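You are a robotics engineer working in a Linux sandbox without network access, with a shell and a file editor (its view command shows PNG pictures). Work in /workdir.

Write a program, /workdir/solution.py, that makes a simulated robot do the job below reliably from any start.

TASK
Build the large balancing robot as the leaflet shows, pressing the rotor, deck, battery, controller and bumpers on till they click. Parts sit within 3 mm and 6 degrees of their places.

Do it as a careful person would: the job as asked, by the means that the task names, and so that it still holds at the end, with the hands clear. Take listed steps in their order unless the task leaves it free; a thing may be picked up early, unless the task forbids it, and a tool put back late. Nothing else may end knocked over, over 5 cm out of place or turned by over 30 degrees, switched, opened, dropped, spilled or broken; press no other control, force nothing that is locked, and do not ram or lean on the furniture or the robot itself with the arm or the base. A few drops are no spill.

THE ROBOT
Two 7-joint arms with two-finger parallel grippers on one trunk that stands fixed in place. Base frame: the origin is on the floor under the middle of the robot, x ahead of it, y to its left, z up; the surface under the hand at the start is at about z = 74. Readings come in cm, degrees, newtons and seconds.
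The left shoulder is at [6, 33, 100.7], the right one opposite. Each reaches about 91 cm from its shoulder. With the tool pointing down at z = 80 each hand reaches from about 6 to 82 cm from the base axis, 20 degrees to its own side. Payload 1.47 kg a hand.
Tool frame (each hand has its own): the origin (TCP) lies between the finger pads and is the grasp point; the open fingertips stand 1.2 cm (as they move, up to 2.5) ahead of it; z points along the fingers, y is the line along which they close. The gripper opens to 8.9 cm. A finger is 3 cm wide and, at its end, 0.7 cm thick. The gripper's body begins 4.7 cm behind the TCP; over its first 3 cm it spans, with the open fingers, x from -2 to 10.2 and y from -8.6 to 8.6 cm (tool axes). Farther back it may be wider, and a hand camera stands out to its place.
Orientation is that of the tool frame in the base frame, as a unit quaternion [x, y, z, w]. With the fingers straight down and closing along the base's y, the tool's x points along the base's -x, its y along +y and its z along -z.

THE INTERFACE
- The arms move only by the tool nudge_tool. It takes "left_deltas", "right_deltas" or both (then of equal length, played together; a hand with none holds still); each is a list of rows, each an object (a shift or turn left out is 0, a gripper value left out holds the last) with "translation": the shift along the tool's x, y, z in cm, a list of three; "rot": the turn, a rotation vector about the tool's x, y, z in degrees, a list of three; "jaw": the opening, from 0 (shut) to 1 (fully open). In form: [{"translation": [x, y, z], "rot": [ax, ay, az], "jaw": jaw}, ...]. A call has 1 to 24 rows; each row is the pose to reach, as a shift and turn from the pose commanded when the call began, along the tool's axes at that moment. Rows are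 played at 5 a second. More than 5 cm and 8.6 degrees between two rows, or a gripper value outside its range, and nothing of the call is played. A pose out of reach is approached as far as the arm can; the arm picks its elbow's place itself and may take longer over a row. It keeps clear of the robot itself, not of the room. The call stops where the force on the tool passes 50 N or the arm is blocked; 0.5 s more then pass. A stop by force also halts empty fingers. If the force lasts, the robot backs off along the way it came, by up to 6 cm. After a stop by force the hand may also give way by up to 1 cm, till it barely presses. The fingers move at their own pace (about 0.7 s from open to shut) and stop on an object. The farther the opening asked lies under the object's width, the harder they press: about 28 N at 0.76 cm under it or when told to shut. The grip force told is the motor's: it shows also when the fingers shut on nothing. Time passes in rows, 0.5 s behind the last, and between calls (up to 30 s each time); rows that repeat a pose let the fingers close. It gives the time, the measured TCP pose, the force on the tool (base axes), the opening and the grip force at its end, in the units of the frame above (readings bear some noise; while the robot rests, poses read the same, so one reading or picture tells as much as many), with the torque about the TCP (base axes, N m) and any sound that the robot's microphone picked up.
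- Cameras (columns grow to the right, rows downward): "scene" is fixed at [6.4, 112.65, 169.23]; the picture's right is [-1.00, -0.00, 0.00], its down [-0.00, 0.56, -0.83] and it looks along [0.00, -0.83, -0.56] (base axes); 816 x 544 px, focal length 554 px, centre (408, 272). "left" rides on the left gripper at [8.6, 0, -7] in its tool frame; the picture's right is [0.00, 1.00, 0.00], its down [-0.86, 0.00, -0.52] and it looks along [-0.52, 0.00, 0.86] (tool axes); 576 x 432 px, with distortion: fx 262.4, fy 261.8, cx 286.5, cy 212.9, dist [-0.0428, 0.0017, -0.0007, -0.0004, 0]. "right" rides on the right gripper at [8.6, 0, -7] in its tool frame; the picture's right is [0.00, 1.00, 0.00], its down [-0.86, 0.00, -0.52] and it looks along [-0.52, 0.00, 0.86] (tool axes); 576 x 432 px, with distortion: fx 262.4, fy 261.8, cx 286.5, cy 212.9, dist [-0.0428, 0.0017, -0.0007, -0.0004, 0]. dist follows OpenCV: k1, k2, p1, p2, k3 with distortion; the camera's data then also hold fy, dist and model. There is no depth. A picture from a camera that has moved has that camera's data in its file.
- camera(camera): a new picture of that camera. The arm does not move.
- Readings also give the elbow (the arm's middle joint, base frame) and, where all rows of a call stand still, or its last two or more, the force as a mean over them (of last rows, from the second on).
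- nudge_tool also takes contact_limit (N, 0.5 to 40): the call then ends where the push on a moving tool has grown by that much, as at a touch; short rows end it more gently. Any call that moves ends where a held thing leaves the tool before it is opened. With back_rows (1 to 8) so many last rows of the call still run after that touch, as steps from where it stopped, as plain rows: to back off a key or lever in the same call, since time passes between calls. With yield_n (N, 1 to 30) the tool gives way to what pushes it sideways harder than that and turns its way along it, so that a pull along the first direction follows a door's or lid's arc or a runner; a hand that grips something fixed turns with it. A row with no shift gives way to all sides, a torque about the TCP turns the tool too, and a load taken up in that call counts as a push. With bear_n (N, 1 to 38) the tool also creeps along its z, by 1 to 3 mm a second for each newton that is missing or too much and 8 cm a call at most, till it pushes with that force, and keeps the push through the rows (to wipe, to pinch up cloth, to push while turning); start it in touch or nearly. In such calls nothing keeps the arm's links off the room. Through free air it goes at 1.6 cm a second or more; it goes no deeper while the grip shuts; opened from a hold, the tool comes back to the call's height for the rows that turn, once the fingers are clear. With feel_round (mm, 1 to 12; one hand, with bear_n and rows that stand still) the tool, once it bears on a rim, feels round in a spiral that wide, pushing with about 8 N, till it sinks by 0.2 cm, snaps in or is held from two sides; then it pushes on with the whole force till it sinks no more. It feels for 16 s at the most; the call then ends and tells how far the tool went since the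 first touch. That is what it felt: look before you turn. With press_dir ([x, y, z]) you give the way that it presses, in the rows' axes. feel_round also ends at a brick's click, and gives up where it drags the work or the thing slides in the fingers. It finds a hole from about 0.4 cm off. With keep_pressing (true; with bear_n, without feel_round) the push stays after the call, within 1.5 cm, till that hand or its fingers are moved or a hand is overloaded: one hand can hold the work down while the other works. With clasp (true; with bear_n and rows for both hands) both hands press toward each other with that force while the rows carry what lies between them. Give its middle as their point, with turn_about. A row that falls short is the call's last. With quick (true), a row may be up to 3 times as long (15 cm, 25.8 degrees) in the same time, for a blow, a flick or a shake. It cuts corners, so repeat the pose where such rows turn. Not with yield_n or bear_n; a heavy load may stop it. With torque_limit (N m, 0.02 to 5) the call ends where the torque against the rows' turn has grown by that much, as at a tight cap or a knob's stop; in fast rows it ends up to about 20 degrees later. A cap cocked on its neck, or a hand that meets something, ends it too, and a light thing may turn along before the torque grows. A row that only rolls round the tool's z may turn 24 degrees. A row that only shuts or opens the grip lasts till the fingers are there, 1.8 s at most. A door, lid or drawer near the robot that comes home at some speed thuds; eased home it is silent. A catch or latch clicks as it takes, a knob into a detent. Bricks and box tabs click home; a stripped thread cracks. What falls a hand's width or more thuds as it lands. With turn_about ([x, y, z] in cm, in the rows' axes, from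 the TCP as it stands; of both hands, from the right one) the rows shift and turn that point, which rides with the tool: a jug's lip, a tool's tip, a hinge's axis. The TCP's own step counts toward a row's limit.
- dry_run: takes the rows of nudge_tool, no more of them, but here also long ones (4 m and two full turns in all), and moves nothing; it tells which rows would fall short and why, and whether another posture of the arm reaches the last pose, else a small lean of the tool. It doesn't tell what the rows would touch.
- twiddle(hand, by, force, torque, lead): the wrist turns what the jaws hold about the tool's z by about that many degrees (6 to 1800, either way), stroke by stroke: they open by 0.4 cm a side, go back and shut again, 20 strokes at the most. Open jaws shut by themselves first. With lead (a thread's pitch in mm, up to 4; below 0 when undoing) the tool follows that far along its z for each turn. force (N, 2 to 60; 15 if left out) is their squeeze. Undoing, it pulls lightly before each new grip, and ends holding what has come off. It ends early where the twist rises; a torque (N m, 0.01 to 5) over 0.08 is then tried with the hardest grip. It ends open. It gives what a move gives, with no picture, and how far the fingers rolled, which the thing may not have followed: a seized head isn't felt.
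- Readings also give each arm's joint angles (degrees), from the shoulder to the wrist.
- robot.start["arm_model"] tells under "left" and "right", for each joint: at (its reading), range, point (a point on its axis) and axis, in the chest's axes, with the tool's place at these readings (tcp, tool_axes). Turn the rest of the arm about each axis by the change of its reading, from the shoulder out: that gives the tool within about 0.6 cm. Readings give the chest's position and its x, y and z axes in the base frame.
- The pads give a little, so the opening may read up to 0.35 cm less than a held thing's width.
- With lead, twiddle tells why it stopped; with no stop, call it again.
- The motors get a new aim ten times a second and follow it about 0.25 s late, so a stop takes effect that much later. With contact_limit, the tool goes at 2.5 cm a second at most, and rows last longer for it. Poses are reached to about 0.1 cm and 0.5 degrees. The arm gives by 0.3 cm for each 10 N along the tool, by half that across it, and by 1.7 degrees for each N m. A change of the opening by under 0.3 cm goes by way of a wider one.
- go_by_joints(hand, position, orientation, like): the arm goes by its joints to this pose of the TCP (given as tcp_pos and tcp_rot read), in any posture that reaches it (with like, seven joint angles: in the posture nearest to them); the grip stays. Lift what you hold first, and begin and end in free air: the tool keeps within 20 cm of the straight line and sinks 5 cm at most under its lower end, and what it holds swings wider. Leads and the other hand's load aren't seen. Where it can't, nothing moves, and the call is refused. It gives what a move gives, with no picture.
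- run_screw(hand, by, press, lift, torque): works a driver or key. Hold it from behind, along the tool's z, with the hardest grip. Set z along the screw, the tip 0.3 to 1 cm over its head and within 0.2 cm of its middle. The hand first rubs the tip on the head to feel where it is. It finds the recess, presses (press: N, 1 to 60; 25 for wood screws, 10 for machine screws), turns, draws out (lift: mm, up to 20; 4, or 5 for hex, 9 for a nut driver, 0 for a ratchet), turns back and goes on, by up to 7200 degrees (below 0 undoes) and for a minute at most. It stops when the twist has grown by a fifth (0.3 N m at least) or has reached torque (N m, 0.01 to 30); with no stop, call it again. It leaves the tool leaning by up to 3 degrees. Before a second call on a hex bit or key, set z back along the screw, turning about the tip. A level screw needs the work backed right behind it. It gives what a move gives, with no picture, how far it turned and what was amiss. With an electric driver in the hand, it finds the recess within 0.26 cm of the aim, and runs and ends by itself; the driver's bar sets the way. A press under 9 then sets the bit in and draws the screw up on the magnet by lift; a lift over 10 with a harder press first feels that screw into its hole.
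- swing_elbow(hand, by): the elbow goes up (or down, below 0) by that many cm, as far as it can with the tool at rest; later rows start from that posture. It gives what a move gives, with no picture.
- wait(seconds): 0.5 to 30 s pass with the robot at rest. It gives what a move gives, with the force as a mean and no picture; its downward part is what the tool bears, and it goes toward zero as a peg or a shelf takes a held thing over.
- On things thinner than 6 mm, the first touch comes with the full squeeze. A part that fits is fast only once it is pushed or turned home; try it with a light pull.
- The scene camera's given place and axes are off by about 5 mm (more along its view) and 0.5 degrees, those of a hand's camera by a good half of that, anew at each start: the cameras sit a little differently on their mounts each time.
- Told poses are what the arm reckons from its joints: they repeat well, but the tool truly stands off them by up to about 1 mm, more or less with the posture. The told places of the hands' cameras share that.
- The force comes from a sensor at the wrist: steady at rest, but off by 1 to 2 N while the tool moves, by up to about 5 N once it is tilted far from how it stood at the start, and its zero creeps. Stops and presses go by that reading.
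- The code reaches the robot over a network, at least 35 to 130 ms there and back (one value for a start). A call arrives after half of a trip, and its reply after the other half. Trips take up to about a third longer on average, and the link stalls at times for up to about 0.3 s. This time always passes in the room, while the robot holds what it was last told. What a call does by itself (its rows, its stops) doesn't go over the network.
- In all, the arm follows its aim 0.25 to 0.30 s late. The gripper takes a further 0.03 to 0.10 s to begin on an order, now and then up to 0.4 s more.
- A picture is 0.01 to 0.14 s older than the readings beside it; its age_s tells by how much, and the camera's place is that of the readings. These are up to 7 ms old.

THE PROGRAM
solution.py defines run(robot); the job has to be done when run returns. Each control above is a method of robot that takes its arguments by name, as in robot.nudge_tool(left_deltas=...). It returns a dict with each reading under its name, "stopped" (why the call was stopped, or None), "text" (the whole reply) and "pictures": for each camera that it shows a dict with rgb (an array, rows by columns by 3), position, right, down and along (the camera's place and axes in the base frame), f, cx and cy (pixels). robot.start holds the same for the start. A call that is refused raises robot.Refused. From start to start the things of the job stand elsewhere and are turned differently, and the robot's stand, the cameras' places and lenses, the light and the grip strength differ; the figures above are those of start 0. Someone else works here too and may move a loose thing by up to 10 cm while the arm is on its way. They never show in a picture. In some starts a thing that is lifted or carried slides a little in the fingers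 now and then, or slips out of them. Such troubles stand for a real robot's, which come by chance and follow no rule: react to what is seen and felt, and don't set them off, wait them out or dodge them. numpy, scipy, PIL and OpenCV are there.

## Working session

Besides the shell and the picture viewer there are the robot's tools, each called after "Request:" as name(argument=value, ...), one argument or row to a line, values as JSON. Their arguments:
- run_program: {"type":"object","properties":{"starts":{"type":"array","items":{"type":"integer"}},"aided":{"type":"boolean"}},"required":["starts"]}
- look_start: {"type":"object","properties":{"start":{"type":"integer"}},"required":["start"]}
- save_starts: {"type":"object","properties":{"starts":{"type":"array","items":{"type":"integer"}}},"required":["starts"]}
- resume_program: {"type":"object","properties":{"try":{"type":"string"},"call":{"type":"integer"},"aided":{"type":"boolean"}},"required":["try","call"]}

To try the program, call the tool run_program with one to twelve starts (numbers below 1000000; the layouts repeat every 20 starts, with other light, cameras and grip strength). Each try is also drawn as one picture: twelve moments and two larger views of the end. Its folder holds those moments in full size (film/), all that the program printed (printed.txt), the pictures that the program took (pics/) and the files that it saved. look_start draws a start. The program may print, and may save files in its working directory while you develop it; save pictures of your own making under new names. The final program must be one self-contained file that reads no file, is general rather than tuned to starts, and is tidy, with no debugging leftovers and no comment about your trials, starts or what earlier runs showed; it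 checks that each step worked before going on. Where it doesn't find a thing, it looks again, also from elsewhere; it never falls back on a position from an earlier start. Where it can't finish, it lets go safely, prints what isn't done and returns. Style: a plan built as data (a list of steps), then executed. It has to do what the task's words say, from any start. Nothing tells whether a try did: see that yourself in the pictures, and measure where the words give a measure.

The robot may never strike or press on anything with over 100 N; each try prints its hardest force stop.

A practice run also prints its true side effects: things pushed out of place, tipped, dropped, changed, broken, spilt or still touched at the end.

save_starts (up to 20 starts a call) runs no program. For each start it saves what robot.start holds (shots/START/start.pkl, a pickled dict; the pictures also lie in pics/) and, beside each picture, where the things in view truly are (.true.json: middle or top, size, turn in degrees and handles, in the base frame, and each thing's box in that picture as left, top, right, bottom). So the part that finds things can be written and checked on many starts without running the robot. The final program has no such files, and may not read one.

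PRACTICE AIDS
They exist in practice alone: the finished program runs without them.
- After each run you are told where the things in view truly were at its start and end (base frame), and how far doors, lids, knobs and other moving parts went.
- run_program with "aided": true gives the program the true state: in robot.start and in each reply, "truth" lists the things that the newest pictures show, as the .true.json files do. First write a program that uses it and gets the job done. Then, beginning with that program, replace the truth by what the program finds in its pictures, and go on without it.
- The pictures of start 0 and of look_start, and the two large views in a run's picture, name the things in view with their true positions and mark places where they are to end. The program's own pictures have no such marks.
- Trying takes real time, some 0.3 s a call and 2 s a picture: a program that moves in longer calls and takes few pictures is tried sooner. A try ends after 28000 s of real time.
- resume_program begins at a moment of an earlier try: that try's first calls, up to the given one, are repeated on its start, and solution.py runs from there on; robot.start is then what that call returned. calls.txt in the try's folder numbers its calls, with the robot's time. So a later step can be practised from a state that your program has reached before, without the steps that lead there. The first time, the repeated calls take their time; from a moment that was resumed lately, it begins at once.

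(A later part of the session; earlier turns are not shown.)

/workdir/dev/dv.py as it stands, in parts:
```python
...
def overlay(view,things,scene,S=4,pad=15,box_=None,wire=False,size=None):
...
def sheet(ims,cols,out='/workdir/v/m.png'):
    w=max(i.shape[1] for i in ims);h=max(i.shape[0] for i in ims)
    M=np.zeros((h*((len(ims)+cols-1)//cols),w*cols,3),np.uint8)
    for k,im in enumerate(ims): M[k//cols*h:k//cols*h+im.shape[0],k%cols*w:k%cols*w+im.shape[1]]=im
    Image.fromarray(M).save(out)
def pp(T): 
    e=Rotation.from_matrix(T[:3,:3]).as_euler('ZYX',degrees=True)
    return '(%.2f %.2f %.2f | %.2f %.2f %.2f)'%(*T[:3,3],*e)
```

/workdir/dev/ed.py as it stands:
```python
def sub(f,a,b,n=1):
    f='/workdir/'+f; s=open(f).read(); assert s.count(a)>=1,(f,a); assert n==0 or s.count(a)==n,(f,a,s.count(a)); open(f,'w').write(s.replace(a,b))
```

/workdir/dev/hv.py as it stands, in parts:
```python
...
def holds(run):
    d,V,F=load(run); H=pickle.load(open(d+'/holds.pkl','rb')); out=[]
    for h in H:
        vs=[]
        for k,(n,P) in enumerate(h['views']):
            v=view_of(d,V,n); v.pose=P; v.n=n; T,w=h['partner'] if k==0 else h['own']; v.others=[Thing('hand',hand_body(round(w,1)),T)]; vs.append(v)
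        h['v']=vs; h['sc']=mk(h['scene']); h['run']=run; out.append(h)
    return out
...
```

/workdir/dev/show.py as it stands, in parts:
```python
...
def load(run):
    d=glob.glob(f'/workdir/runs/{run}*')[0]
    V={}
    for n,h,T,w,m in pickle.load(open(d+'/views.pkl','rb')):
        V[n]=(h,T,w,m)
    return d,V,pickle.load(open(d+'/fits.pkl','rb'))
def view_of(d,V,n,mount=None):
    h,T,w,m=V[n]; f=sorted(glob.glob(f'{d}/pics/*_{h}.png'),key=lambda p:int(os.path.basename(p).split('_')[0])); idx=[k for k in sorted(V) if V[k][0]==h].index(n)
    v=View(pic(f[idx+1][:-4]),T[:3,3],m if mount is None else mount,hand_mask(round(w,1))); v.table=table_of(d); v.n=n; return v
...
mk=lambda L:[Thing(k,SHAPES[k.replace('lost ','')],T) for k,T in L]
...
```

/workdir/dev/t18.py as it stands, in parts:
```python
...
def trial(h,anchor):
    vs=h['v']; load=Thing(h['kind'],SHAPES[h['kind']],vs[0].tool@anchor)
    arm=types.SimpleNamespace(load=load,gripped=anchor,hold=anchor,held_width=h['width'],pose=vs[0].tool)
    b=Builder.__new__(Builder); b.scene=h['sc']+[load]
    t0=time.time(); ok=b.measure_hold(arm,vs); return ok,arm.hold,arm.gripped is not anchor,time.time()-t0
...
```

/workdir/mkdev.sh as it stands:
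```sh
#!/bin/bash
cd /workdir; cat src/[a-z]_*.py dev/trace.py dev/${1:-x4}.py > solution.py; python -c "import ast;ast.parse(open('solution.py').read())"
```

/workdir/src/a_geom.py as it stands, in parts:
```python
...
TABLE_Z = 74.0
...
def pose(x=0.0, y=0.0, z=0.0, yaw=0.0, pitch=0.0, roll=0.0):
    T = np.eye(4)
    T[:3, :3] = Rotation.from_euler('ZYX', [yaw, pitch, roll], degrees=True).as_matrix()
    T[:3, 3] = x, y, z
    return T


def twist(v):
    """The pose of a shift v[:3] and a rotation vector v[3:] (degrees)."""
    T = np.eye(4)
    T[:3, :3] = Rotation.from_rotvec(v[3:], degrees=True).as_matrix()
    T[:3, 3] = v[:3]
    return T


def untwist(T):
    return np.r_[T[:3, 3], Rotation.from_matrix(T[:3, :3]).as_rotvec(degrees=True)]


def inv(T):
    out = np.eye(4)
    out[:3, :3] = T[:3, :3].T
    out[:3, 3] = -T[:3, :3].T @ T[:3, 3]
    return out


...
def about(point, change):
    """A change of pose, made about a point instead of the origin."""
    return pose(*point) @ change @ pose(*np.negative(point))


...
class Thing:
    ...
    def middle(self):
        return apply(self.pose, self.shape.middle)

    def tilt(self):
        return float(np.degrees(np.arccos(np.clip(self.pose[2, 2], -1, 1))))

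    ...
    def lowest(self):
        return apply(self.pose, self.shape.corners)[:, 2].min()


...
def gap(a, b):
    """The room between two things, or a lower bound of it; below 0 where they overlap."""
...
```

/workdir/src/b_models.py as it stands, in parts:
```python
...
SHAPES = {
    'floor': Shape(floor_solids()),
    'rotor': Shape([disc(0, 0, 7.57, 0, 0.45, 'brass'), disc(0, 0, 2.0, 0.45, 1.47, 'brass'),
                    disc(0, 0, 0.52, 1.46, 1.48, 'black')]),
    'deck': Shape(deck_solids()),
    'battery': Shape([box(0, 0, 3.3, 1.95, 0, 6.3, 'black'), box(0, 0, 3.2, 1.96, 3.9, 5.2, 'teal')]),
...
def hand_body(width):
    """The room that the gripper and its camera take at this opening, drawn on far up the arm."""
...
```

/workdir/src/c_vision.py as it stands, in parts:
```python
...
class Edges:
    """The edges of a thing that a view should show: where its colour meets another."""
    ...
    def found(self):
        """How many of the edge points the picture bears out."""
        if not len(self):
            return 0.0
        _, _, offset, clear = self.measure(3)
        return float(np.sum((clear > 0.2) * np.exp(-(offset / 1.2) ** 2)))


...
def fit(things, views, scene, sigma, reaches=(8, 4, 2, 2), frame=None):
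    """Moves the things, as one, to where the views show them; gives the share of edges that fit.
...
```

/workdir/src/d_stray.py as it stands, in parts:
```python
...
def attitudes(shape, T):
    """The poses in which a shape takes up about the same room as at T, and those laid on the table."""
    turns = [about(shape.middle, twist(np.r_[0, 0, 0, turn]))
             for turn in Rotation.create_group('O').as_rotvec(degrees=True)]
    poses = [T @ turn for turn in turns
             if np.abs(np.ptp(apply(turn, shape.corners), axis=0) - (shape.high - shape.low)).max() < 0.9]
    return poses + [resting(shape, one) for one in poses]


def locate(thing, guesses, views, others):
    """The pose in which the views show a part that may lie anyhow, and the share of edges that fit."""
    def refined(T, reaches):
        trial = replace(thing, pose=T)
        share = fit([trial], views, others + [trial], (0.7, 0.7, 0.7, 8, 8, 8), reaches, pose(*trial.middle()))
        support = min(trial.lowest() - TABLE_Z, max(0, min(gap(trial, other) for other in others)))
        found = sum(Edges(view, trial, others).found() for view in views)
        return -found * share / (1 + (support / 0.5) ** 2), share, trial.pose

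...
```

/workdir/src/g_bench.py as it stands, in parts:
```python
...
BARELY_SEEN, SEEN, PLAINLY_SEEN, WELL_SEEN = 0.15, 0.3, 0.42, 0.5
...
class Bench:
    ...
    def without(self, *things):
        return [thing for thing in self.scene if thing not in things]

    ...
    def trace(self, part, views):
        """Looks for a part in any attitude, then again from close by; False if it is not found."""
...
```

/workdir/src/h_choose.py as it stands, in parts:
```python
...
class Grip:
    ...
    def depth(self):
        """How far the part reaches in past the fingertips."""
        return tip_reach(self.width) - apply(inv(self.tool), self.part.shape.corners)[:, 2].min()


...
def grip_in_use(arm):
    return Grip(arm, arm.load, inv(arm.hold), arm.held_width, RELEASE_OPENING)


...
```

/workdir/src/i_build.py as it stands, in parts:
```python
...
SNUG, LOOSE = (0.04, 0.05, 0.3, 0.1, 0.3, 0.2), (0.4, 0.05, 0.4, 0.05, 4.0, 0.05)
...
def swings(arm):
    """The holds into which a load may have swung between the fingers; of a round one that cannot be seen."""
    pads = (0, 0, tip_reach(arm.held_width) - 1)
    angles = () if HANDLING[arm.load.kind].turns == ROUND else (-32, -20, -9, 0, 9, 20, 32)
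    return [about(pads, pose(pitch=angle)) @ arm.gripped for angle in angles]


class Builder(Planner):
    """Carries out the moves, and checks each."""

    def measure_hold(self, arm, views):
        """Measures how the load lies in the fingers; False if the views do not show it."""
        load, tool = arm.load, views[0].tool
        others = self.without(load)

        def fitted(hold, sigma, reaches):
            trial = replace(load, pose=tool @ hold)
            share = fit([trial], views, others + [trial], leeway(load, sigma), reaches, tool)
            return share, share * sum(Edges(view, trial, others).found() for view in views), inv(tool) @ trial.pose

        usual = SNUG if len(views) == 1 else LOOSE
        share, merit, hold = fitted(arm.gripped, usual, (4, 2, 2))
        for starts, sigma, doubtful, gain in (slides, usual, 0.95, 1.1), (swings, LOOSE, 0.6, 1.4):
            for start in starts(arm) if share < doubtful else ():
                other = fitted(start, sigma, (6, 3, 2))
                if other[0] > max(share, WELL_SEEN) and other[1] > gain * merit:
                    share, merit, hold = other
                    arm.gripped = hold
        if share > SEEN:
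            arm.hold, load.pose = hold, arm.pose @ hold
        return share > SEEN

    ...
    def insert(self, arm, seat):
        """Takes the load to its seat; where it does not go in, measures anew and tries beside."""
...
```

View /workdir/v/m.png

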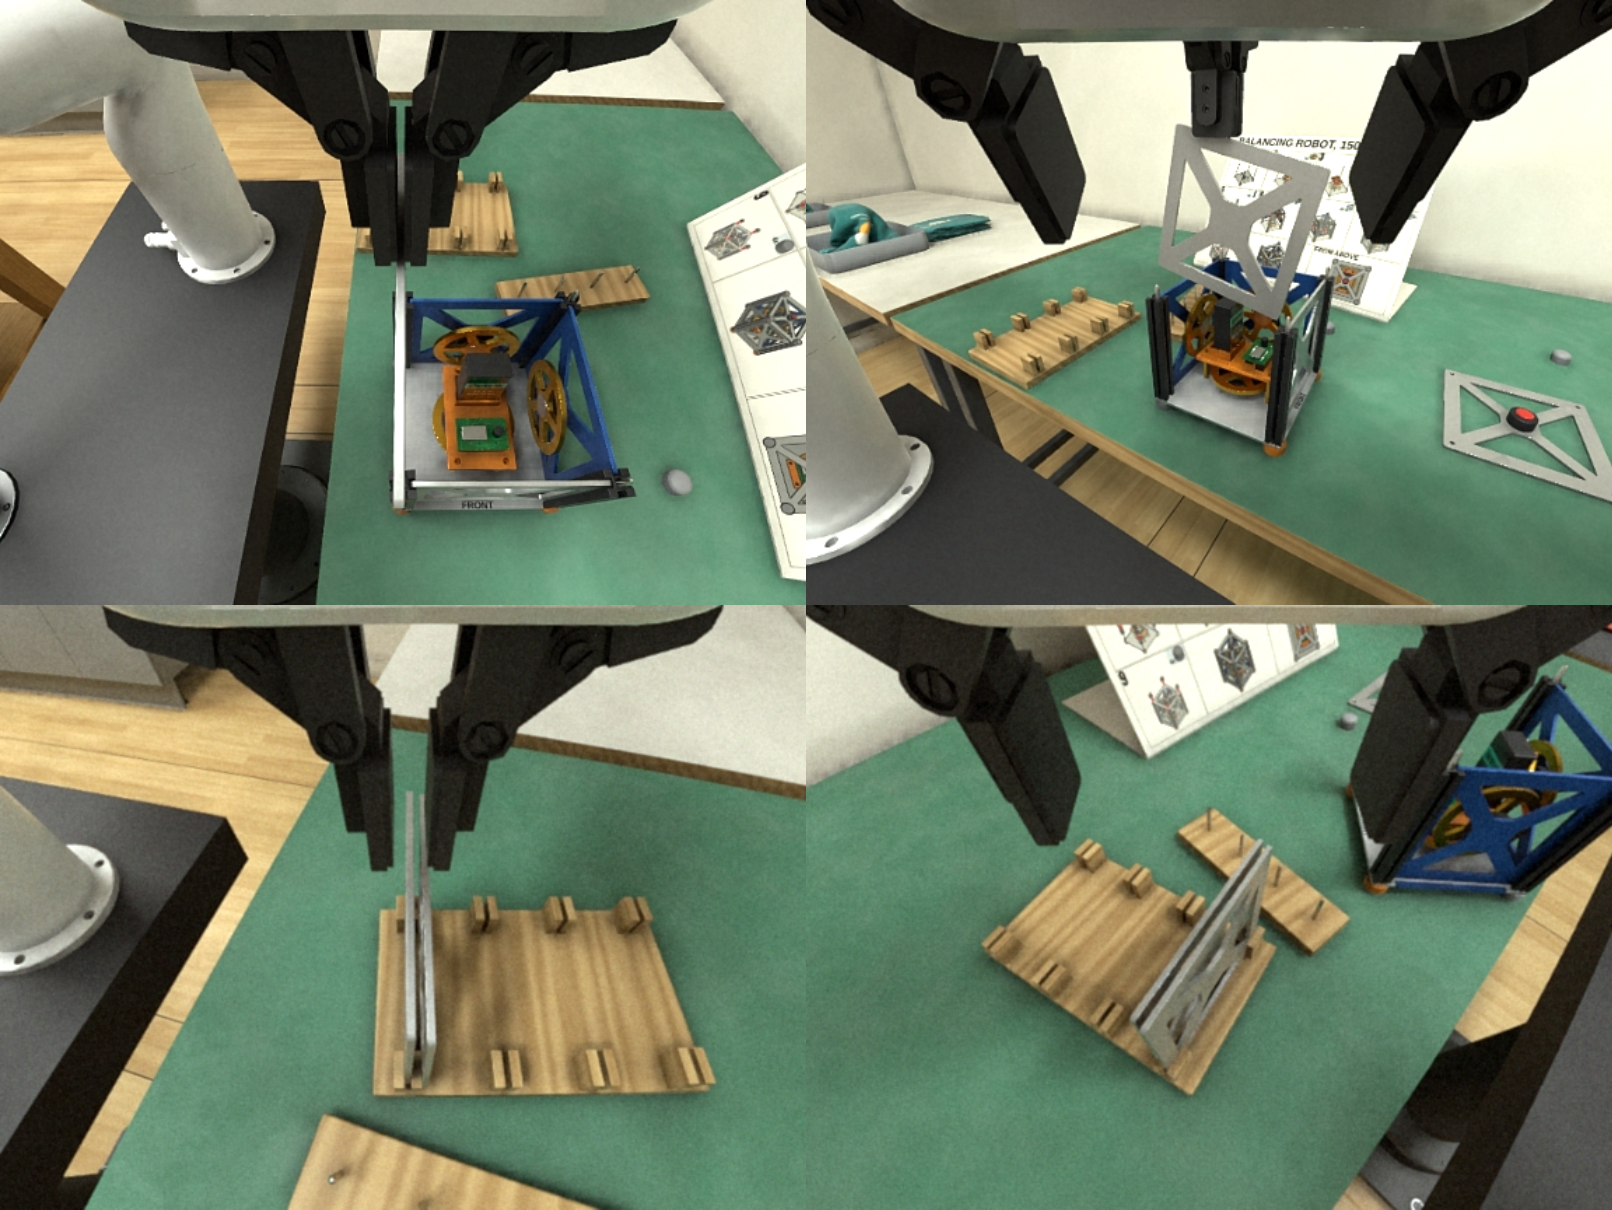

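```bash
cd /workdir/dev; python - <<'E'
from show import *
T=pickle.load(open('/workdir/runs/030_start72/truth.pkl','rb'))
n,L=T[-1]
for t in L: print(t['name'],t['centre'],t['yaw'],t['tilt'])
E
sed -n 1055,1130p ../runs/030_start72/trace.txt | grep -v -e 'look$' -e '  found' -e joints | cut -c1-190; cat ../src/a_geom.py | sed -n 1,231p
```

```text
cube floor plate [54.1, 7.6, 81.5] -42.0 0
slotted post [53.7, 16.7, 81.6] -133.0 0
slotted post [63.3, 8.0, 81.7] 136.0 0
slotted post [54.6, -1.6, 81.6] -132.0 0
slotted post [44.9, 7.1, 81.6] -132.0 0
plain face [49.8, 2.8, 81.6] -109.0 90
plain face [-2.8, -57.2, 0.1] 73.0 90
blue drive face [58.0, 11.8, 81.6] -42.0 0
blue drive face [58.4, 3.7, 81.6] 48.0 180
cube top plate [57.6, 3.6, 89.8] -133.0 9
brass rotor [54.1, 7.6, 77.4] 116.0 0
orange deck [54.1, 7.6, 79.6] -42.0 0
black battery [44.2, -32.1, 1.0] 92.0 90
green controller [52.8, 6.2, 80.4] -42.0 0
round bumper [45.2, -44.6, 74.7] -64.0 0
round bumper [46.3, -32.9, 74.7] 3.0 0
== MOVE top right from (67.44 -15.20 74.00 | -97.12 0.01 0.01) grip (0.00 0.00 2.91 | 90.00 0.00 180.00) w 2.5 seat (0.00 0.00 13.68 | -90.00 0.00 0.00) real 2383
  #719 r t=1519 n=3 [0. 0. 0.] jaw 3.3 -> [67.43, -15.2, 92.95] F [-0.6, 0.3, -0.3] w 3.28
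  #720 r t=1525 n=7 [-0.   0.  11.7] {'lim': 6} -> [67.43, -15.17, 81.31] F [-0.5, 0.4, -0.1] w 3.28
     fit top x1 v1 share 0.95 (67.50 -15.31 74.01 | -97.15 0.01 -0.00) moved [ 0.11  0.08  0.01 -0.01 -0.   -0.03]
  #722 r t=1526 n=3 [0.08 0.11 1.49] {'lim': 6} -> [67.53, -15.39, 79.8] F [-0.8, 0.1, -0.3] w 3.28
  #723 r t=1528 n=4 [ 0.  -0.   2.3] {'lim': 5} -> [67.52, -15.3, 77.55] F [-1.1, 0.1, -0.2] w 3.28
  #724 r t=1530 n=5 [-0.   0.   0.6] {'lim': 4} -> [67.46, -15.3, 76.88] F [-0.7, 0.2, -0.1] w 3.28
  #725 r t=1531 n=3 [0. 0. 0.] jaw 0.0 -> [67.47, -15.33, 76.94] F [-0.8, 0.1, -0.6] w 2.6
  #726 r t=1533 n=7 [-0.   -0.   -3.02] {'lim': 15} -> [67.48, -15.33, 79.99] F [-0.6, 0.3, -2.1] w 2.6
  #727 r t=1536 n=8 [ -0.02   0.02 -25.67] -> [67.45, -15.31, 105.64] F [-0.2, 0.0, -1.6] w 2.6
** DROP top from (57.64 3.42 102.64 | -131.47 0.04 0.11)
  #729 r t=1540 n=4 [0 0 0] jaw 3.3 -> [57.64, 3.43, 105.57] F [-0.4, 0.3, -0.4] w 3.28 heard: thud
  #730 r t=1541 n=3 [0 0 0] jaw 0.0 -> [57.64, 3.43, 105.58] F [-0.2, 0.1, -0.3] w 0.0
!!  Setback the top left the fingers
  #731 r t=1542 n=2 [-0.04 -0.02 -2.37] -> [57.63, 3.45, 107.99] F [-0.2, -0.3, -1.0] w 0.0
  LOCATE top share 0.89 (57.66 3.52 89.46 | 137.93 9.13 179.99) middle [57.78  3.41 88.43] views [734, 736, 738, 740]
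  LOCATE top share 0.88 (57.65 3.51 89.46 | 137.93 9.35 -180.00) middle [57.78  3.4  88.43] views [742, 744, 746, 748]
  REFOUND top (57.65 3.51 89.46 | 137.93 9.35 -180.00) [57.78  3.4  88.43] tilt 171 TRUE [57.6, 3.5, 89.8] tilt 9 yaw -132.0 off 1.38 real 2547
== MOVE top right from (57.65 3.51 89.46 | 137.93 9.35 -180.00) grip (-0.34 -6.49 -1.92 | 180.00 -9.35 0.00) w 1.62 pass (43.94 -1.04 107.94 | 173.87 40.16 86.04) real 2553
  #749 l t=1627 n=1 [ 0.03  0.03 -1.17] -> [57.81, 3.45, 109.16] F [-0.3, -0.1, 0.6] w 8.88
  #752 r t=1634 n=3 [0. 0. 0.] jaw 2.6 -> [53.34, -1.29, 95.88] F [-0.3, 0.4, -0.2] w 2.6
  #753 r t=1635 n=1 [0. 0. 0.] {'lim': 6} -> [53.34, -1.29, 95.88] F [-0.4, 0.3, -0.4] w 2.6
     fit top x1 v1 share 0.76 (57.62 3.46 89.44 | 138.01 8.92 -179.74) moved [-0.01 -0.06  0.03  0.25  0.43 -0.08]
  #755 r t=1637 n=3 [0.05 0.04 1.5 ] {'lim': 6} -> [53.37, -1.39, 94.37] F [-0.2, -0.2, -0.6] w 2.6
  #756 r t=1638 n=4 [-0.    0.    2.37] {'lim': 5} -> [53.33, -1.41, 91.99] F [-0.1, 0.3, -0.6] w 2.6
  #757 r t=1640 n=6 [0.  0.  0.6] {'lim': 4} -> [53.34, -1.41, 91.44] F [-0.3, 0.0, -0.4] w 2.6
  #758 r t=1642 n=3 [0. 0. 0.] jaw 0.0 -> [53.34, -1.41, 91.45] F [-0.5, 0.1, -0.5] w 1.6
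  #759 r t=1644 n=7 [-0.02  0.01 -3.03] {'lim': 15} -> [53.28, -1.39, 94.47] F [-0.1, 0.2, -2.0] w 1.6
  #760 r t=1646 n=7 [ -0.17   0.12 -20.62] -> [53.2, -1.4, 114.98] F [-0.3, -0.1, -2.3] w 1.6
     hold True 1.6s shares [0.47 0.47]  vs gripped [ 0.02  0.02 -0.05 -0.02  0.13 -0.31] foot [-0.01  0.02 -0.05]
  #763 l t=1654 n=3 [0. 0. 0.] jaw 4.1 -> [32.0, 51.99, 109.16] F [-0.4, -0.5, 0.5] w 4.07
  #765 l t=1662 n=8 [ 0.    0.   13.61] {'lim': 6} -> [44.39, 6.2, 120.24] F [-0.1, 0.7, 0.5] w 4.07
     fit top x1 v1 share 0.51 (43.92 -0.80 119.80 | 174.32 39.75 85.99) moved [ 0.06  0.    0.32 -0.31  0.37  0.83]
  #767 l t=1664 n=3 [-0.04 -0.1   1.17] {'lim': 6} -> [44.27, 4.99, 120.11] F [-0.4, 0.7, 0.7] w 4.07
  #768 l t=1666 n=4 [ 0.  -0.   2.3] {'lim': 5} -> [44.11, 2.72, 120.04] F [-0.5, 0.5, 0.8] w 4.07
  #769 l t=1667 n=5 [0.  0.  0.6] {'lim': 4} -> [44.0, 2.07, 120.01] F [-0.7, 0.6, 0.9] w 4.07
  #770 l t=1669 n=3 [0. 0. 0.] jaw 0.0 -> [44.02, 2.08, 120.01] F [-0.6, 0.7, 1.2] w 0.0
  #771 l t=1671 n=3 [0. 0. 0.] jaw 4.1 -> [44.02, 2.08, 120.01] F [-0.5, 0.7, 1.2] w 4.16
  #772 l t=1672 n=4 [ 0.  -0.  -5.4] -> [44.34, 7.53, 120.23] F [-0.3, 0.2, 0.9] w 4.16
  #773 l t=1674 n=5 [ -0.05  -0.05 -12.04] -> [44.9, 19.48, 120.87] F [-0.4, 0.0, 0.7] w 4.16
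!!  Setback the fingers missed the top
== MOVE top right from (43.95 -1.11 119.82 | 173.77 40.55 85.94) grip (-0.36 -6.47 -1.90 | -179.68 -9.40 -0.03) w 1.6 pass (43.93 -1.04 107.94 | 173.85 40.14 86.03) real 2654
"""Builds the large balancing robot as its leaflet shows.

Every part is found and measured with the hand cameras, by fitting a model of it to the edges in
the pictures. The job is the list PLAN; each step is picked, aligned, pushed home and checked.
Lengths are in cm, angles in degrees and forces in newtons.
"""
import contextlib
import functools
import itertools
import re
from collections import Counter
from dataclasses import dataclass, replace

import cv2
import numpy as np
from scipy.ndimage import gaussian_filter1d
from scipy.spatial.distance import cdist
from scipy.spatial.transform import Rotation

TABLE_Z = 74.0
EPS = 1e-9


# ---------------------------------------------------------------- poses

def pose(x=0.0, y=0.0, z=0.0, yaw=0.0, pitch=0.0, roll=0.0):
    T = np.eye(4)
    T[:3, :3] = Rotation.from_euler('ZYX', [yaw, pitch, roll], degrees=True).as_matrix()
    T[:3, 3] = x, y, z
    return T


def twist(v):
    """The pose of a shift v[:3] and a rotation vector v[3:] (degrees)."""
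    T = np.eye(4)
    T[:3, :3] = Rotation.from_rotvec(v[3:], degrees=True).as_matrix()
    T[:3, 3] = v[:3]
    return T


def untwist(T):
    return np.r_[T[:3, 3], Rotation.from_matrix(T[:3, :3]).as_rotvec(degrees=True)]


def inv(T):
    out = np.eye(4)
    out[:3, :3] = T[:3, :3].T
    out[:3, 3] = -T[:3, :3].T @ T[:3, 3]
    return out


def apply(T, points):
    return np.asarray(points, float) @ T[:3, :3].T + T[:3, 3]


def yaw_of(T):
    return float(np.degrees(np.arctan2(T[1, 0], T[0, 0])))


def raised(T, dz):
    return pose(z=dz) @ T


def unit(v):
    return v / (np.linalg.norm(v, axis=-1, keepdims=True) + EPS)


def about(point, change):
    """A change of pose, made about a point instead of the origin."""
    return pose(*point) @ change @ pose(*np.negative(point))


def turn_onto(a, b):
    """The shortest turn that brings direction a onto direction b."""
    return twist(np.r_[0, 0, 0, Rotation.align_vectors([b], [a])[0].as_rotvec(degrees=True)])


def ranked(options):
    """The options that can be done, each a tuple led by its cost, the cheapest first."""
    return sorted((option for option in options if option[0] < np.inf), key=lambda option: option[0])


# ---------------------------------------------------------------- solids

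# name: (R, G, B) in a balanced picture, and the spread of log brightness, redness and blueness
COLOURS = {
    'table': ((75, 112, 88), (0.5, 0.08, 0.07)), 'white': ((168, 175, 167), (0.25, 0.07, 0.06)),
    'grey': ((122, 124, 116), (0.6, 0.08, 0.08)), 'steel': ((112, 115, 103), (0.5, 0.12, 0.12)),
    'black': ((32, 33, 29), (0.6, 0.13, 0.13)), 'brass': ((112, 90, 22), (0.8, 0.14, 0.35)),
    'orange': ((155, 90, 32), (0.6, 0.13, 0.25)), 'blue': ((36, 66, 108), (0.6, 0.25, 0.2)),
    'board': ((33, 82, 42), (0.5, 0.3, 0.18)), 'wood': ((115, 97, 64), (0.5, 0.08, 0.1)),
    'red': ((173, 55, 45), (0.5, 0.3, 0.2)), 'pale': ((160, 158, 136), (0.4, 0.07, 0.07)),
    'teal': ((42, 112, 94), (0.5, 0.2, 0.1)), 'unsure': ((0, 0, 0), (1, 1, 1)),
}
COLOUR_ID = {name: i for i, name in enumerate(COLOURS)}
PALETTE, SPREAD = (np.array(column, float) for column in zip(*COLOURS.values()))


class Solid:
    """A convex prism: an anticlockwise outline drawn up from z0 to z1, then moved by `frame`."""

    def __init__(self, outline, z0, z1, colour, frame=np.eye(4)):
        outline = np.asarray(outline, float)
        low = np.c_[outline, np.full(len(outline), z0)]
        high = np.c_[outline, np.full(len(outline), z1)]
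        along = np.roll(low, -1, 0) - low
        normals = np.r_[unit(np.cross(along, [0, 0, 1])), [[0, 0, -1], [0, 0, 1]]]
        self.normals = normals @ frame[:3, :3].T
        self.offsets = np.sum(self.normals * apply(frame, np.r_[low, low[:1], high[:1]]), 1)
        low, high = apply(frame, low), apply(frame, high)
        self.edges = [*zip(low, np.roll(low, -1, 0)), *zip(high, np.roll(high, -1, 0)),
                      *zip(low, high)]
        self.corners = np.r_[low, high]
        self.centre = self.corners.mean(0)
        self.radius = np.linalg.norm(self.corners - self.centre, axis=1).max()
        self.colour = COLOUR_ID[colour]

    def hit(self, origin, rays):
        """How far along each ray the solid is met (inf where it is missed)."""
        slope = rays @ self.normals.T
        slope[np.abs(slope) < EPS] = EPS
        t = (self.offsets - self.normals @ origin) / slope
        enter = np.where(slope < 0, t, -np.inf).max(1)
        leave = np.where(slope >= 0, t, np.inf).min(1)
        return np.where((enter < leave) & (enter > 0), enter, np.inf)

    def distance(self, points):
        """A lower bound of each point's distance from the solid."""
        return (points @ self.normals.T - self.offsets).max(1)


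def box(x, y, size_x, size_y, z0, z1, colour, frame=np.eye(4)):
    corners = np.array([[-1, -1], [1, -1], [1, 1], [-1, 1]]) * [size_x / 2, size_y / 2]
    return Solid(corners + [x, y], z0, z1, colour, frame)


def disc(x, y, diameter, z0, z1, colour, frame=np.eye(4)):
    sides = 10 if diameter < 1 else 20 if diameter < 4 else 36
    angles = np.arange(sides) * 2 * np.pi / sides
    radius = diameter / (1 + np.cos(np.pi / sides))
    return Solid(radius * np.c_[np.cos(angles), np.sin(angles)] + [x, y], z0, z1, colour, frame)


def footprint(points):
    """The room above the ground that these points span."""
    return Solid(cv2.convexHull(np.float32(points[:, :2]))[:, 0], 0, 200, 'unsure')


class Shape:
    """A union of solids, with points spread along their edges."""

    def __init__(self, solids, spacing=0.15):
        self.solids = solids
        points, tangents = [], []
        for a, b in itertools.chain(*(solid.edges for solid in solids)):
            count = int(round(np.linalg.norm(b - a) / spacing))
            points += [a + (b - a) * (k + 0.5) / count for k in range(count)]
            tangents += [unit(b - a)] * count
        self.points, self.tangents = np.array(points), np.array(tangents)
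        self.spacing = spacing
        self.corners = np.concatenate([solid.corners for solid in solids])
        self.outline = np.r_[self.corners, self.points[::max(1, int(0.6 / spacing))]]
        self.centres = np.array([solid.centre for solid in solids])
        self.radii = np.array([solid.radius for solid in solids])
        self.low, self.high = self.corners.min(0), self.corners.max(0)
        self.middle = (self.low + self.high) / 2
        self.radius = np.linalg.norm(self.corners - self.middle, axis=1).max()

    def distance(self, points):
        return np.min([solid.distance(points) for solid in self.solids], 0)


@dataclass(eq=False)
class Thing:
    kind: str
    shape: Shape
    pose: np.ndarray
    base: 'Thing' = None         # the rack or floor plate that it stands on
    origin: np.ndarray = None    # the pose from which it was last picked up
    fumbles: int = 0             # how often the other hand failed to take it

    def outline(self):
        return apply(self.pose, self.shape.outline)

    def middle(self):
        return apply(self.pose, self.shape.middle)

    def tilt(self):
        return float(np.degrees(np.arccos(np.clip(self.pose[2, 2], -1, 1))))

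    def is_tall(self):
        return self.shape.high[2] > 2.5

    def lowest(self):
        return apply(self.pose, self.shape.corners)[:, 2].min()


def move(things, change):
    for thing in things:
        thing.pose = twist(untwist(change @ thing.pose))


def gap(a, b):
    """The room between two things, or a lower bound of it; below 0 where they overlap."""
    room = 5.0
    if np.linalg.norm(a.middle() - b.middle()) > a.shape.radius + b.shape.radius + room:
        return room
    for one, other in ((a, b), (b, a)):
        points = apply(inv(other.pose) @ one.pose, one.shape.outline)
        points = points[np.all((points > other.shape.low - room) & (points < other.shape.high + room), 1)]
        if len(points):
            room = min(room, other.shape.distance(points).min())
    return room


def cast(things, origin, rays):
    """Distance and colour of what each unit ray meets first; the table lies behind all."""
    depth = np.full(len(rays), np.inf)
    colour = np.full(len(rays), COLOUR_ID['table'])
    for thing in things:
        start, local = apply(inv(thing.pose), origin), rays @ thing.pose[:3, :3]
        towards = thing.shape.centres - start
        squared = np.sum(towards ** 2, 1) - thing.shape.radii ** 2
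        near = local @ towards.T > np.where(squared > 0, np.sqrt(np.abs(squared)), -np.inf)
        for k in np.flatnonzero(near.any(0)):
            solid, rows = thing.shape.solids[k], np.flatnonzero(near[:, k])
            t = solid.hit(start, local[rows])
            closer = t < depth[rows]
            depth[rows[closer]], colour[rows[closer]] = t[closer], solid.colour
    return depth, colour
```

```bash
cd /workdir; python - <<'E'
import sys; sys.path.insert(0,'dev')
from ed import sub
f='src/d_stray.py'
sub(f,'''    turns = [about(shape.middle, twist(np.r_[0, 0, 0, turn]))
             for turn in Rotation.create_group('O').as_rotvec(degrees=True)]
''','''    turns = [about(centre, twist(np.r_[0, 0, 0, turn])) for centre in (shape.middle, np.median(shape.points, 0))
             for turn in Rotation.create_group('O').as_rotvec(degrees=True)]
''')
f='src/i_build.py'
sub(f,'''class Builder(Planner):''','''def slumps(arm):
    """The holds into which a load may have slid, shifted and swung all at once."""
    shifts = itertools.product(np.arange(-3, 3.1, 1.5), np.arange(0, grip_in_use(arm).depth(), 1.2))
    return [pose(x, 0, z) @ hold for x, z in shifts for hold in swings(arm)]


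class Builder(Planner):''')
sub(f,"for starts, sigma, doubtful, gain in (slides, usual, 0.95, 1.1), (swings, LOOSE, 0.6, 1.4):",
"""searches = (slides, usual, 0.95, 1.1), (swings, LOOSE, 0.6, 1.4), (slumps, LOOSE, PLAINLY_SEEN, 1.4)
        for starts, sigma, doubtful, gain in searches:""")
E
cd dev; python - <<'E'
from show import *
for k in SHAPES: print(k,SHAPES[k].middle,np.median(SHAPES[k].points,0))
d,V,F=load('030_start72')
f=[f for f in F if f[0]==[742,744,746,748] and f[1][0][0]=='top'][-1]
views=[view_of(d,V,n) for n in f[0]]; th=mk(f[1])[0]; t0=time.time()
T,s=locate(th,[th.pose],views,mk(f[2])); print(pp(T),s,time.time()-t0)
# hold
d,V,F=load('030_start76'); H=pickle.load(open(d+'/holds.pkl','rb'))
class A: pass
def replay(h):
    arm=A(); arm.pose,arm.width=h['own']; arm.gripped,arm.hold,arm.held_width=h['gripped'],h['hold'],h['width']
    arm.load=Thing(h['kind'],SHAPES[h['kind']],arm.pose@arm.hold); b=Builder.__new__(Builder); b.scene=mk(h['scene'])+[arm.load]
    views=[]
    for k,(n,P) in enumerate(h['views']):
        v=view_of(d,V,n); v.pose=P; T,w=h['partner'] if k==0 else h['own']; v.others=[Thing('hand',hand_body(round(w,1)),T)]; views.append(v)
    t0=time.time(); r=b.measure_hold(arm,views)
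    print(h['kind'],[n for n,_ in h['views']],r,untwist(arm.hold@inv(h['gripped'])),arm.load.middle(),'tilt %.1f'%arm.load.tilt(),'%.1fs'%(time.time()-t0))
for h in [h for h in H if h['views'][0][0] in (725,729,758)]: replay(h)
E
```

```text
floor [0.  0.  7.5] [0.602 0.602 2.56 ]
rotor [0.   0.   0.74] [-0.    0.    0.45]
deck [0.    0.    0.775] [0.    0.875 0.4  ]
battery [0.   0.   3.15] [0.  0.  3.9]
controller [0.   0.   1.01] [ 0.2   -0.121  0.85 ]
post [0.   0.   6.05] [0.   0.   6.05]
drive face [ 0.    -0.665  6.05 ] [-0.   -0.15  6.05]
plain face [0.   0.   6.05] [-0.    0.    6.05]
top [0.    0.    1.045] [-0.   0.   0.3]
bumper [0.    0.    0.708] [-0.  0.  1.]
post rack [0.   0.   1.95] [0.    0.    1.474]
face rack [0.   0.   1.65] [0.  0.  1.2]
leaflet [ 0.   10.25 13.01] [ 0.  15.   0.3]
shoulder [ 0.  0. 17.] [-0.  0. 17.]
(57.65 3.51 89.46 | 137.93 9.35 -180.00) 0.8848269990780919 19.063146829605103
plain face [725, 726] False [-0.  0. -0.  0.  0.  0.] [29.847  9.594 99.536] tilt 0.1 17.0s
plain face [729, 730] False [-0.  0. -0.  0.  0.  0.] [29.877  9.614 99.146] tilt 0.1 19.0s
plain face [758, 759] False [-0.  0. -0.  0.  0.  0.] [ 29.847   9.804 100.256] tilt 0.1 17.0s
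```

```bash
cd /workdir/dev; cat > t28.py <<'E'
from show import *
class A: pass
def setup(d,V,h):
    arm=A(); arm.pose,arm.width=h['own']; arm.gripped,arm.hold,arm.held_width=h['gripped'],h['hold'],h['width']
    arm.load=Thing(h['kind'],SHAPES[h['kind']],arm.pose@arm.hold); b=Builder.__new__(Builder); b.scene=mk(h['scene'])+[arm.load]
    views=[]
    for k,(n,P) in enumerate(h['views']):
        v=view_of(d,V,n); v.pose=P; T,w=h['partner'] if k==0 else h['own']; v.others=[Thing('hand',hand_body(round(w,1)),T)]; views.append(v)
    return b,arm,views
def replay(d,V,h):
    b,arm,views=setup(d,V,h)
    t0=time.time(); r=b.measure_hold(arm,views)
    print(h['kind'],[n for n,_ in h['views']],r,untwist(arm.hold@inv(h['gripped'])),arm.load.middle(),'tilt %.1f'%arm.load.tilt(),'%.1fs'%(time.time()-t0))
E
python - <<'E'
from t28 import *
ims=[]
d,V,F=load('030_start72')
f=[f for f in F if f[0]==[742,744,746,748] and f[1][0][0]=='top'][-1]
views=[view_of(d,V,n) for n in f[0]]; th=mk(f[1])[0]; others=mk(f[2])
for T in th.pose, th.pose@about((0,0,0.285),pose(roll=180)):
    t=replace(th,pose=T); s=fit([t],views,others+[t],(0.7,0.7,0.7,8,8,8),(3,2,2),pose(*t.middle()))
    print(pp(t.pose),s,sum(Edges(v,t,others).found() for v in views),sum(len(Edges(v,t,others)) for v in views),t.lowest(),min(gap(t,o) for o in others)); ims.append(overlay(views[0],[t],others+[t],size=700))
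d,V,F=load('030_start76'); H=pickle.load(open(d+'/holds.pkl','rb'))
h=[h for h in H if h['views'][0][0]==725][0]; b,arm,views=setup(d,V,h); others=b.without(arm.load)
for sg in 13,-13:
    T=pose(29.9,8.5,95.7,91,sg)@pose(z=-6.05); t=replace(arm.load,pose=T)
    s=fit([t],views,others+[t],LOOSE,(6,3,2),views[0].tool); print(pp(t.pose),s,untwist(inv(views[0].tool)@t.pose@inv(arm.gripped)),[(Edges(v,t,others).found(),len(Edges(v,t,others))) for v in views])
    ims.append(overlay(views[1],[t],others+[t],size=700))
sheet(ims,2)
E
```

```text
(57.65 3.51 89.46 | 137.93 9.35 -180.00) 0.8848165219007338 5555.842147791414 6279 87.54135655508554 0.11467128628944856
(57.72 3.45 88.90 | 137.93 9.35 0.01) 0.8881760711396798 6005.95738768479 6762 87.98166185431992 0.27804164675883847
(29.83 7.25 90.02 | 91.00 12.87 0.02) 0.22379941381281726 [-0.106  0.044  3.733 -0.005 12.89  -0.376] [(105.71746823952056, 196), (109.44412237040025, 780)]
(29.81 9.76 89.68 | 90.93 -13.00 -0.06) 0.8155031441915455 [  2.311   0.027   4.087  -0.006 -12.979  -0.301] [(48.346401602628426, 79), (655.6562752117309, 787)]
```

View /workdir/v/m.png

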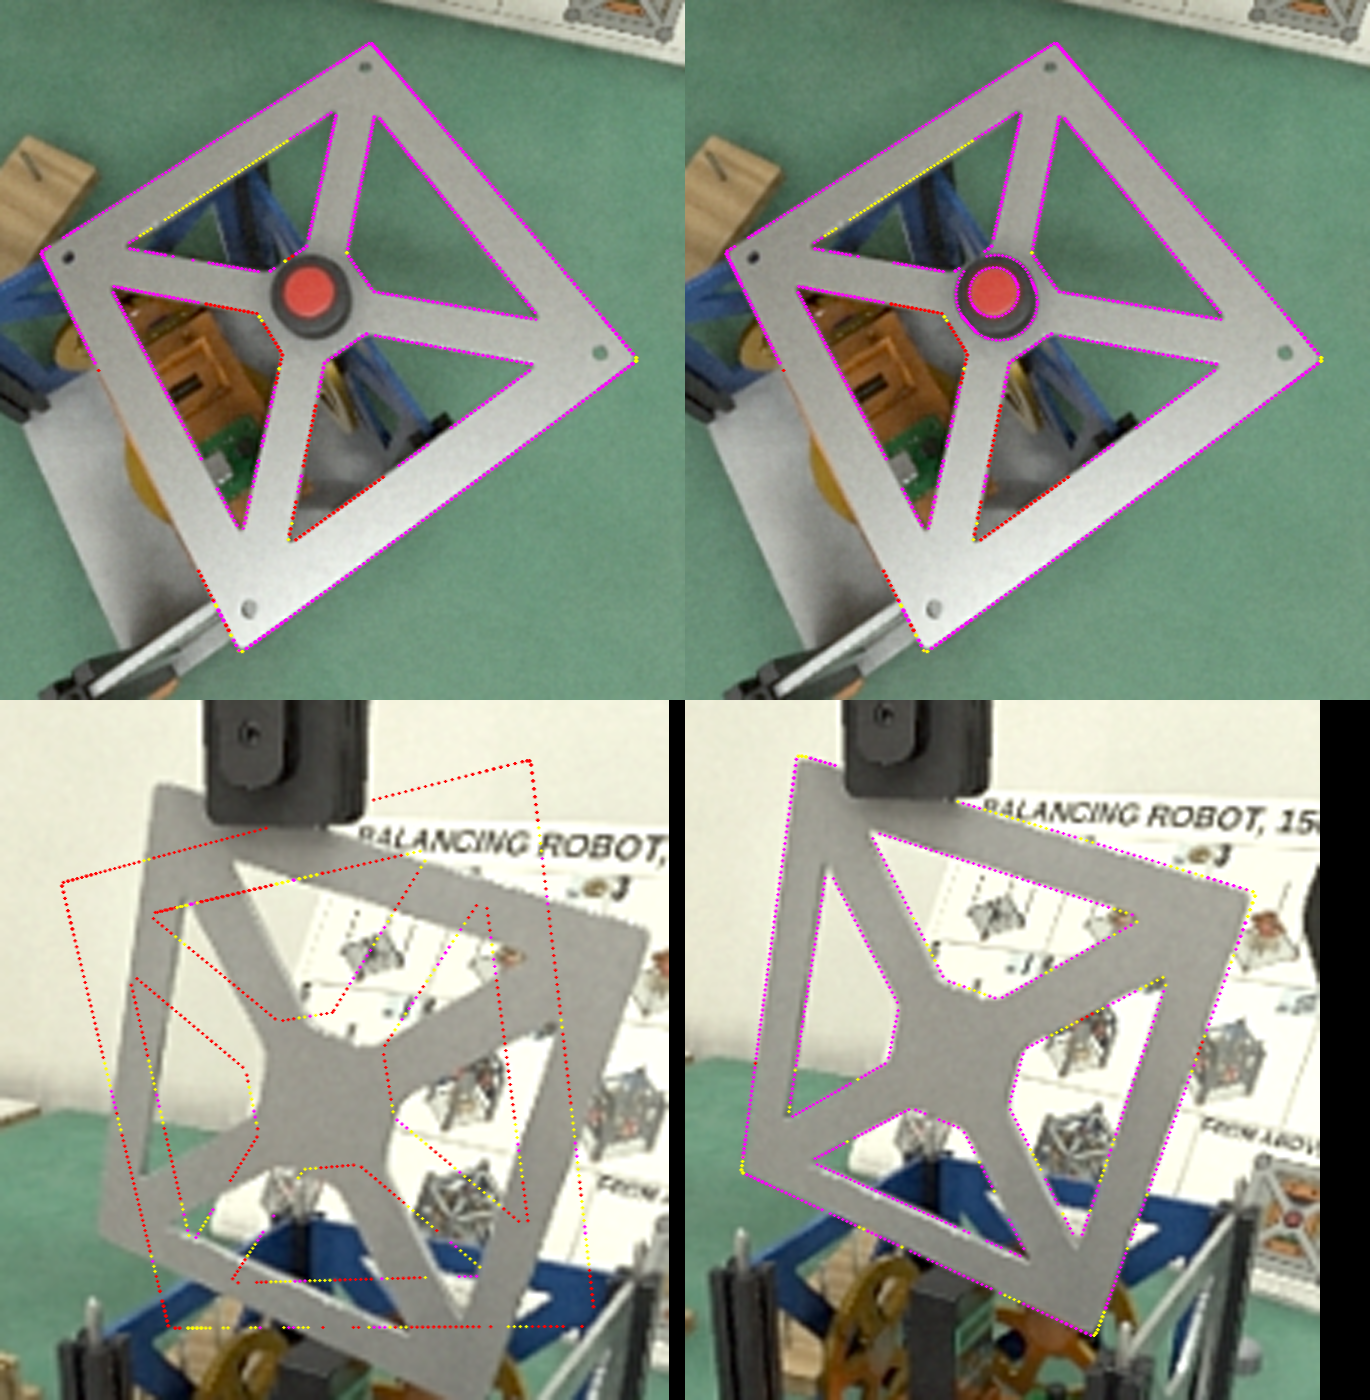

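```bash
cd /workdir; python - <<'E'
import sys; sys.path.insert(0,'dev')
from ed import sub
f='src/d_stray.py'
sub(f,'''        support = min(trial.lowest() - TABLE_Z, max(0, min(gap(trial, other) for other in others)))
''','''        hovers = min(trial.lowest() - TABLE_Z, *(gap(trial, other) for other in others)) - 0.3
        unsupported = max(hovers, TABLE_Z - trial.lowest(), 0)
''')
sub(f,"(1 + (support / 0.5) ** 2)","(1 + (unsupported / 0.4) ** 2)")
f='src/i_build.py'
sub(f,"np.arange(0, grip_in_use(arm).depth(), 1.2))","np.arange(0, grip_in_use(arm).depth() + 1.5, 1.2))")
E
cd dev; python - <<'E'
from t28 import *
d,V,F=load('030_start72')
f=[f for f in F if f[0]==[742,744,746,748] and f[1][0][0]=='top'][-1]
views=[view_of(d,V,n) for n in f[0]]; th=mk(f[1])[0]; t0=time.time()
T,s=locate(th,[th.pose],views,mk(f[2])); print(pp(T),s,time.time()-t0)
d,V,F=load('030_start76'); H=pickle.load(open(d+'/holds.pkl','rb'))
for h in [h for h in H if h['views'][0][0] in (725,729,758)]: replay(d,V,h)
E
# how often would the wide search be set off on normal holds?
cd ..; cat runs/02[0-7]*/trace.txt runs/030*/trace.txt | grep '  hold ' | python -c "
import sys,re,numpy as np
S=np.array([[float(x) for x in re.search(r'shares \[(.*?)\]',l)[1].split()] for l in sys.stdin if 'shares' in l]); print(len(S),np.histogram(S[:,1],[0,.3,.42,.5,.6,.7,1.01])[0])"
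```

```text
(57.72 3.45 88.90 | 47.93 0.01 -9.35) 0.8881746822431069 19.42355966567993
plain face [725, 726] True [  2.304   0.041   4.084   0.053 -12.905   0.084] [29.83   8.408 95.574] tilt 13.0 27.4s
plain face [729, 730] True [  2.259   0.041   4.144   0.046 -13.837   0.076] [29.858  8.551 95.144] tilt 13.9 31.8s
plain face [758, 759] True [  2.169   0.047   4.258   0.021 -16.216   0.08 ] [29.817  9.029 96.194] tilt 16.3 42.5s
988 [139  21  45 140  82 561]
```

```bash
cd /workdir; python - <<'E'
import glob,re,collections
C=collections.defaultdict(list)
for f in sorted(glob.glob('runs/02[0-7]*/trace.txt')+glob.glob('runs/030*/trace.txt')):
    k=None
    for l in open(f):
        if l.startswith('== MOVE'):
            m=re.match(r'== MOVE (.*) (left|right) from .* w (\S+) (seat|pass|spot)',l); k=(m[1],m[4])
        if '  hold ' in l and 'shares' in l:
            s=float(re.search(r'shares \[(.*?)\]',l)[1].split()[1])
            if '030_start76' in f and s<0.35: continue
            C[k].append((s,f.split('/')[1]))
for k,v in sorted(C.items()):
    s=sorted(x[0] for x in v); print(k,len(s),'min',s[:4],'p25 %.2f med %.2f'%(s[len(s)//4],s[len(s)//2]),collections.Counter(x[1] for x in v if x[0]<0.42).most_common(4))
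E
```

```text
('battery', 'pass') 2 min [0.75, 0.98] p25 0.75 med 0.98 []
('battery', 'seat') 32 min [0.69, 0.73, 0.76, 0.78] p25 0.81 med 0.87 []
('bumper', 'pass') 25 min [0.42, 0.43, 0.76, 0.83] p25 0.87 med 0.91 []
('bumper', 'seat') 132 min [0.0, 0.13, 0.32, 0.34] p25 0.55 med 0.74 [('021_start47', 3), ('022_start56', 3), ('030_start62', 2), ('030_start76', 2)]
('bumper', 'spot') 34 min [0.41, 0.5, 0.5, 0.51] p25 0.56 med 0.66 [('021_start47', 1)]
('controller', 'seat') 34 min [0.0, 0.0, 0.0, 0.0] p25 0.59 med 0.67 [('020_start21', 1), ('020_start35', 1), ('027_start30', 1), ('027_start32', 1)]
('controller', 'spot') 5 min [0.52, 0.59, 0.59, 0.68] p25 0.59 med 0.59 []
('deck', 'pass') 1 min [0.74] p25 0.74 med 0.74 []
('deck', 'seat') 34 min [0.58, 0.64, 0.66, 0.66] p25 0.70 med 0.78 []
('deck', 'spot') 3 min [0.69, 0.69, 0.79] p25 0.69 med 0.69 []
('drive face', 'pass') 12 min [0.61, 0.69, 0.72, 0.74] p25 0.74 med 0.79 []
('drive face', 'seat') 64 min [0.72, 0.77, 0.8, 0.8] p25 0.85 med 0.87 []
('floor', 'spot') 6 min [0.79, 0.81, 0.82, 0.82] p25 0.81 med 0.82 []
('plain face', 'pass') 5 min [0.4, 0.49, 0.64, 0.65] p25 0.49 med 0.64 [('030_start62', 1)]
('plain face', 'seat') 58 min [0.75, 0.75, 0.75, 0.77] p25 0.83 med 0.86 []
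('post', 'pass') 8 min [0.65, 0.67, 0.76, 0.8] p25 0.76 med 0.87 []
('post', 'seat') 177 min [0.28, 0.39, 0.63, 0.65] p25 0.91 med 0.93 [('022_start56', 2)]
('post', 'spot') 3 min [0.75, 0.75, 0.78] p25 0.75 med 0.75 []
('rotor', 'seat') 34 min [0.66, 0.7, 0.76, 0.77] p25 0.84 med 0.88 []
('rotor', 'spot') 1 min [0.97] p25 0.97 med 0.97 []
('top', 'pass') 13 min [0.41, 0.42, 0.42, 0.42] p25 0.42 med 0.42 [('030_start72', 1)]
('top', 'seat') 171 min [0.44, 0.45, 0.46, 0.46] p25 0.52 med 0.55 []
```

```bash
cd /workdir; python - <<'E'
import sys; sys.path.insert(0,'dev')
from ed import sub
f='src/i_build.py'
sub(f,"""searches = (slides, usual, 0.95, 1.1), (swings, LOOSE, 0.6, 1.4), (slumps, LOOSE, PLAINLY_SEEN, 1.4)
""","""searches = [(slides, usual, 0.95, 1.1), (swings, LOOSE, 0.6, 1.4)]
        if len(views) > 1:
            searches.append((slumps, LOOSE, PLAINLY_SEEN, 1.4))
""")
E
grep -h '^!!' runs/017*/trace.txt runs/020*/trace.txt runs/027*/trace.txt | sort | uniq -c; grep -c 'not where it was' runs/0*/trace.txt | grep -v ':0'; cd dev; timeout 500 python mock.py 3 5 2>&1 | tail -4; cd ..; ./mkdev.sh x4
```

```text
      1 !!  Setback the battery left the fingers
     12 !!  Setback the bumper has turned in the fingers
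      1 !!  Setback the bumper lies otherwise than was thought
      7 !!  Setback the bumper may not stand upright
      3 !!  Setback the drive face does not seem to sit in its seat
      1 !!  Setback the drive face has turned in the fingers
      1 !!  Setback the drive face left the fingers
      1 !!  Setback the left arm did not get where it was sent
      1 !!  Setback the plain face left the fingers
      1 !!  Setback the rotor is not where it was
      1 !!  Setback the top left the fingers
runs/015_start5/trace.txt:10
runs/016_start0/trace.txt:1
runs/016_start2/trace.txt:1
runs/016_start6/trace.txt:2
runs/019_start0/trace.txt:1
runs/020_start35/trace.txt:1
runs/021_start47/trace.txt:1
runs/022_start46/trace.txt:1
runs/022_start56/trace.txt:1
runs/030_start62/trace.txt:1
3 calls 369
5 calls 335
```

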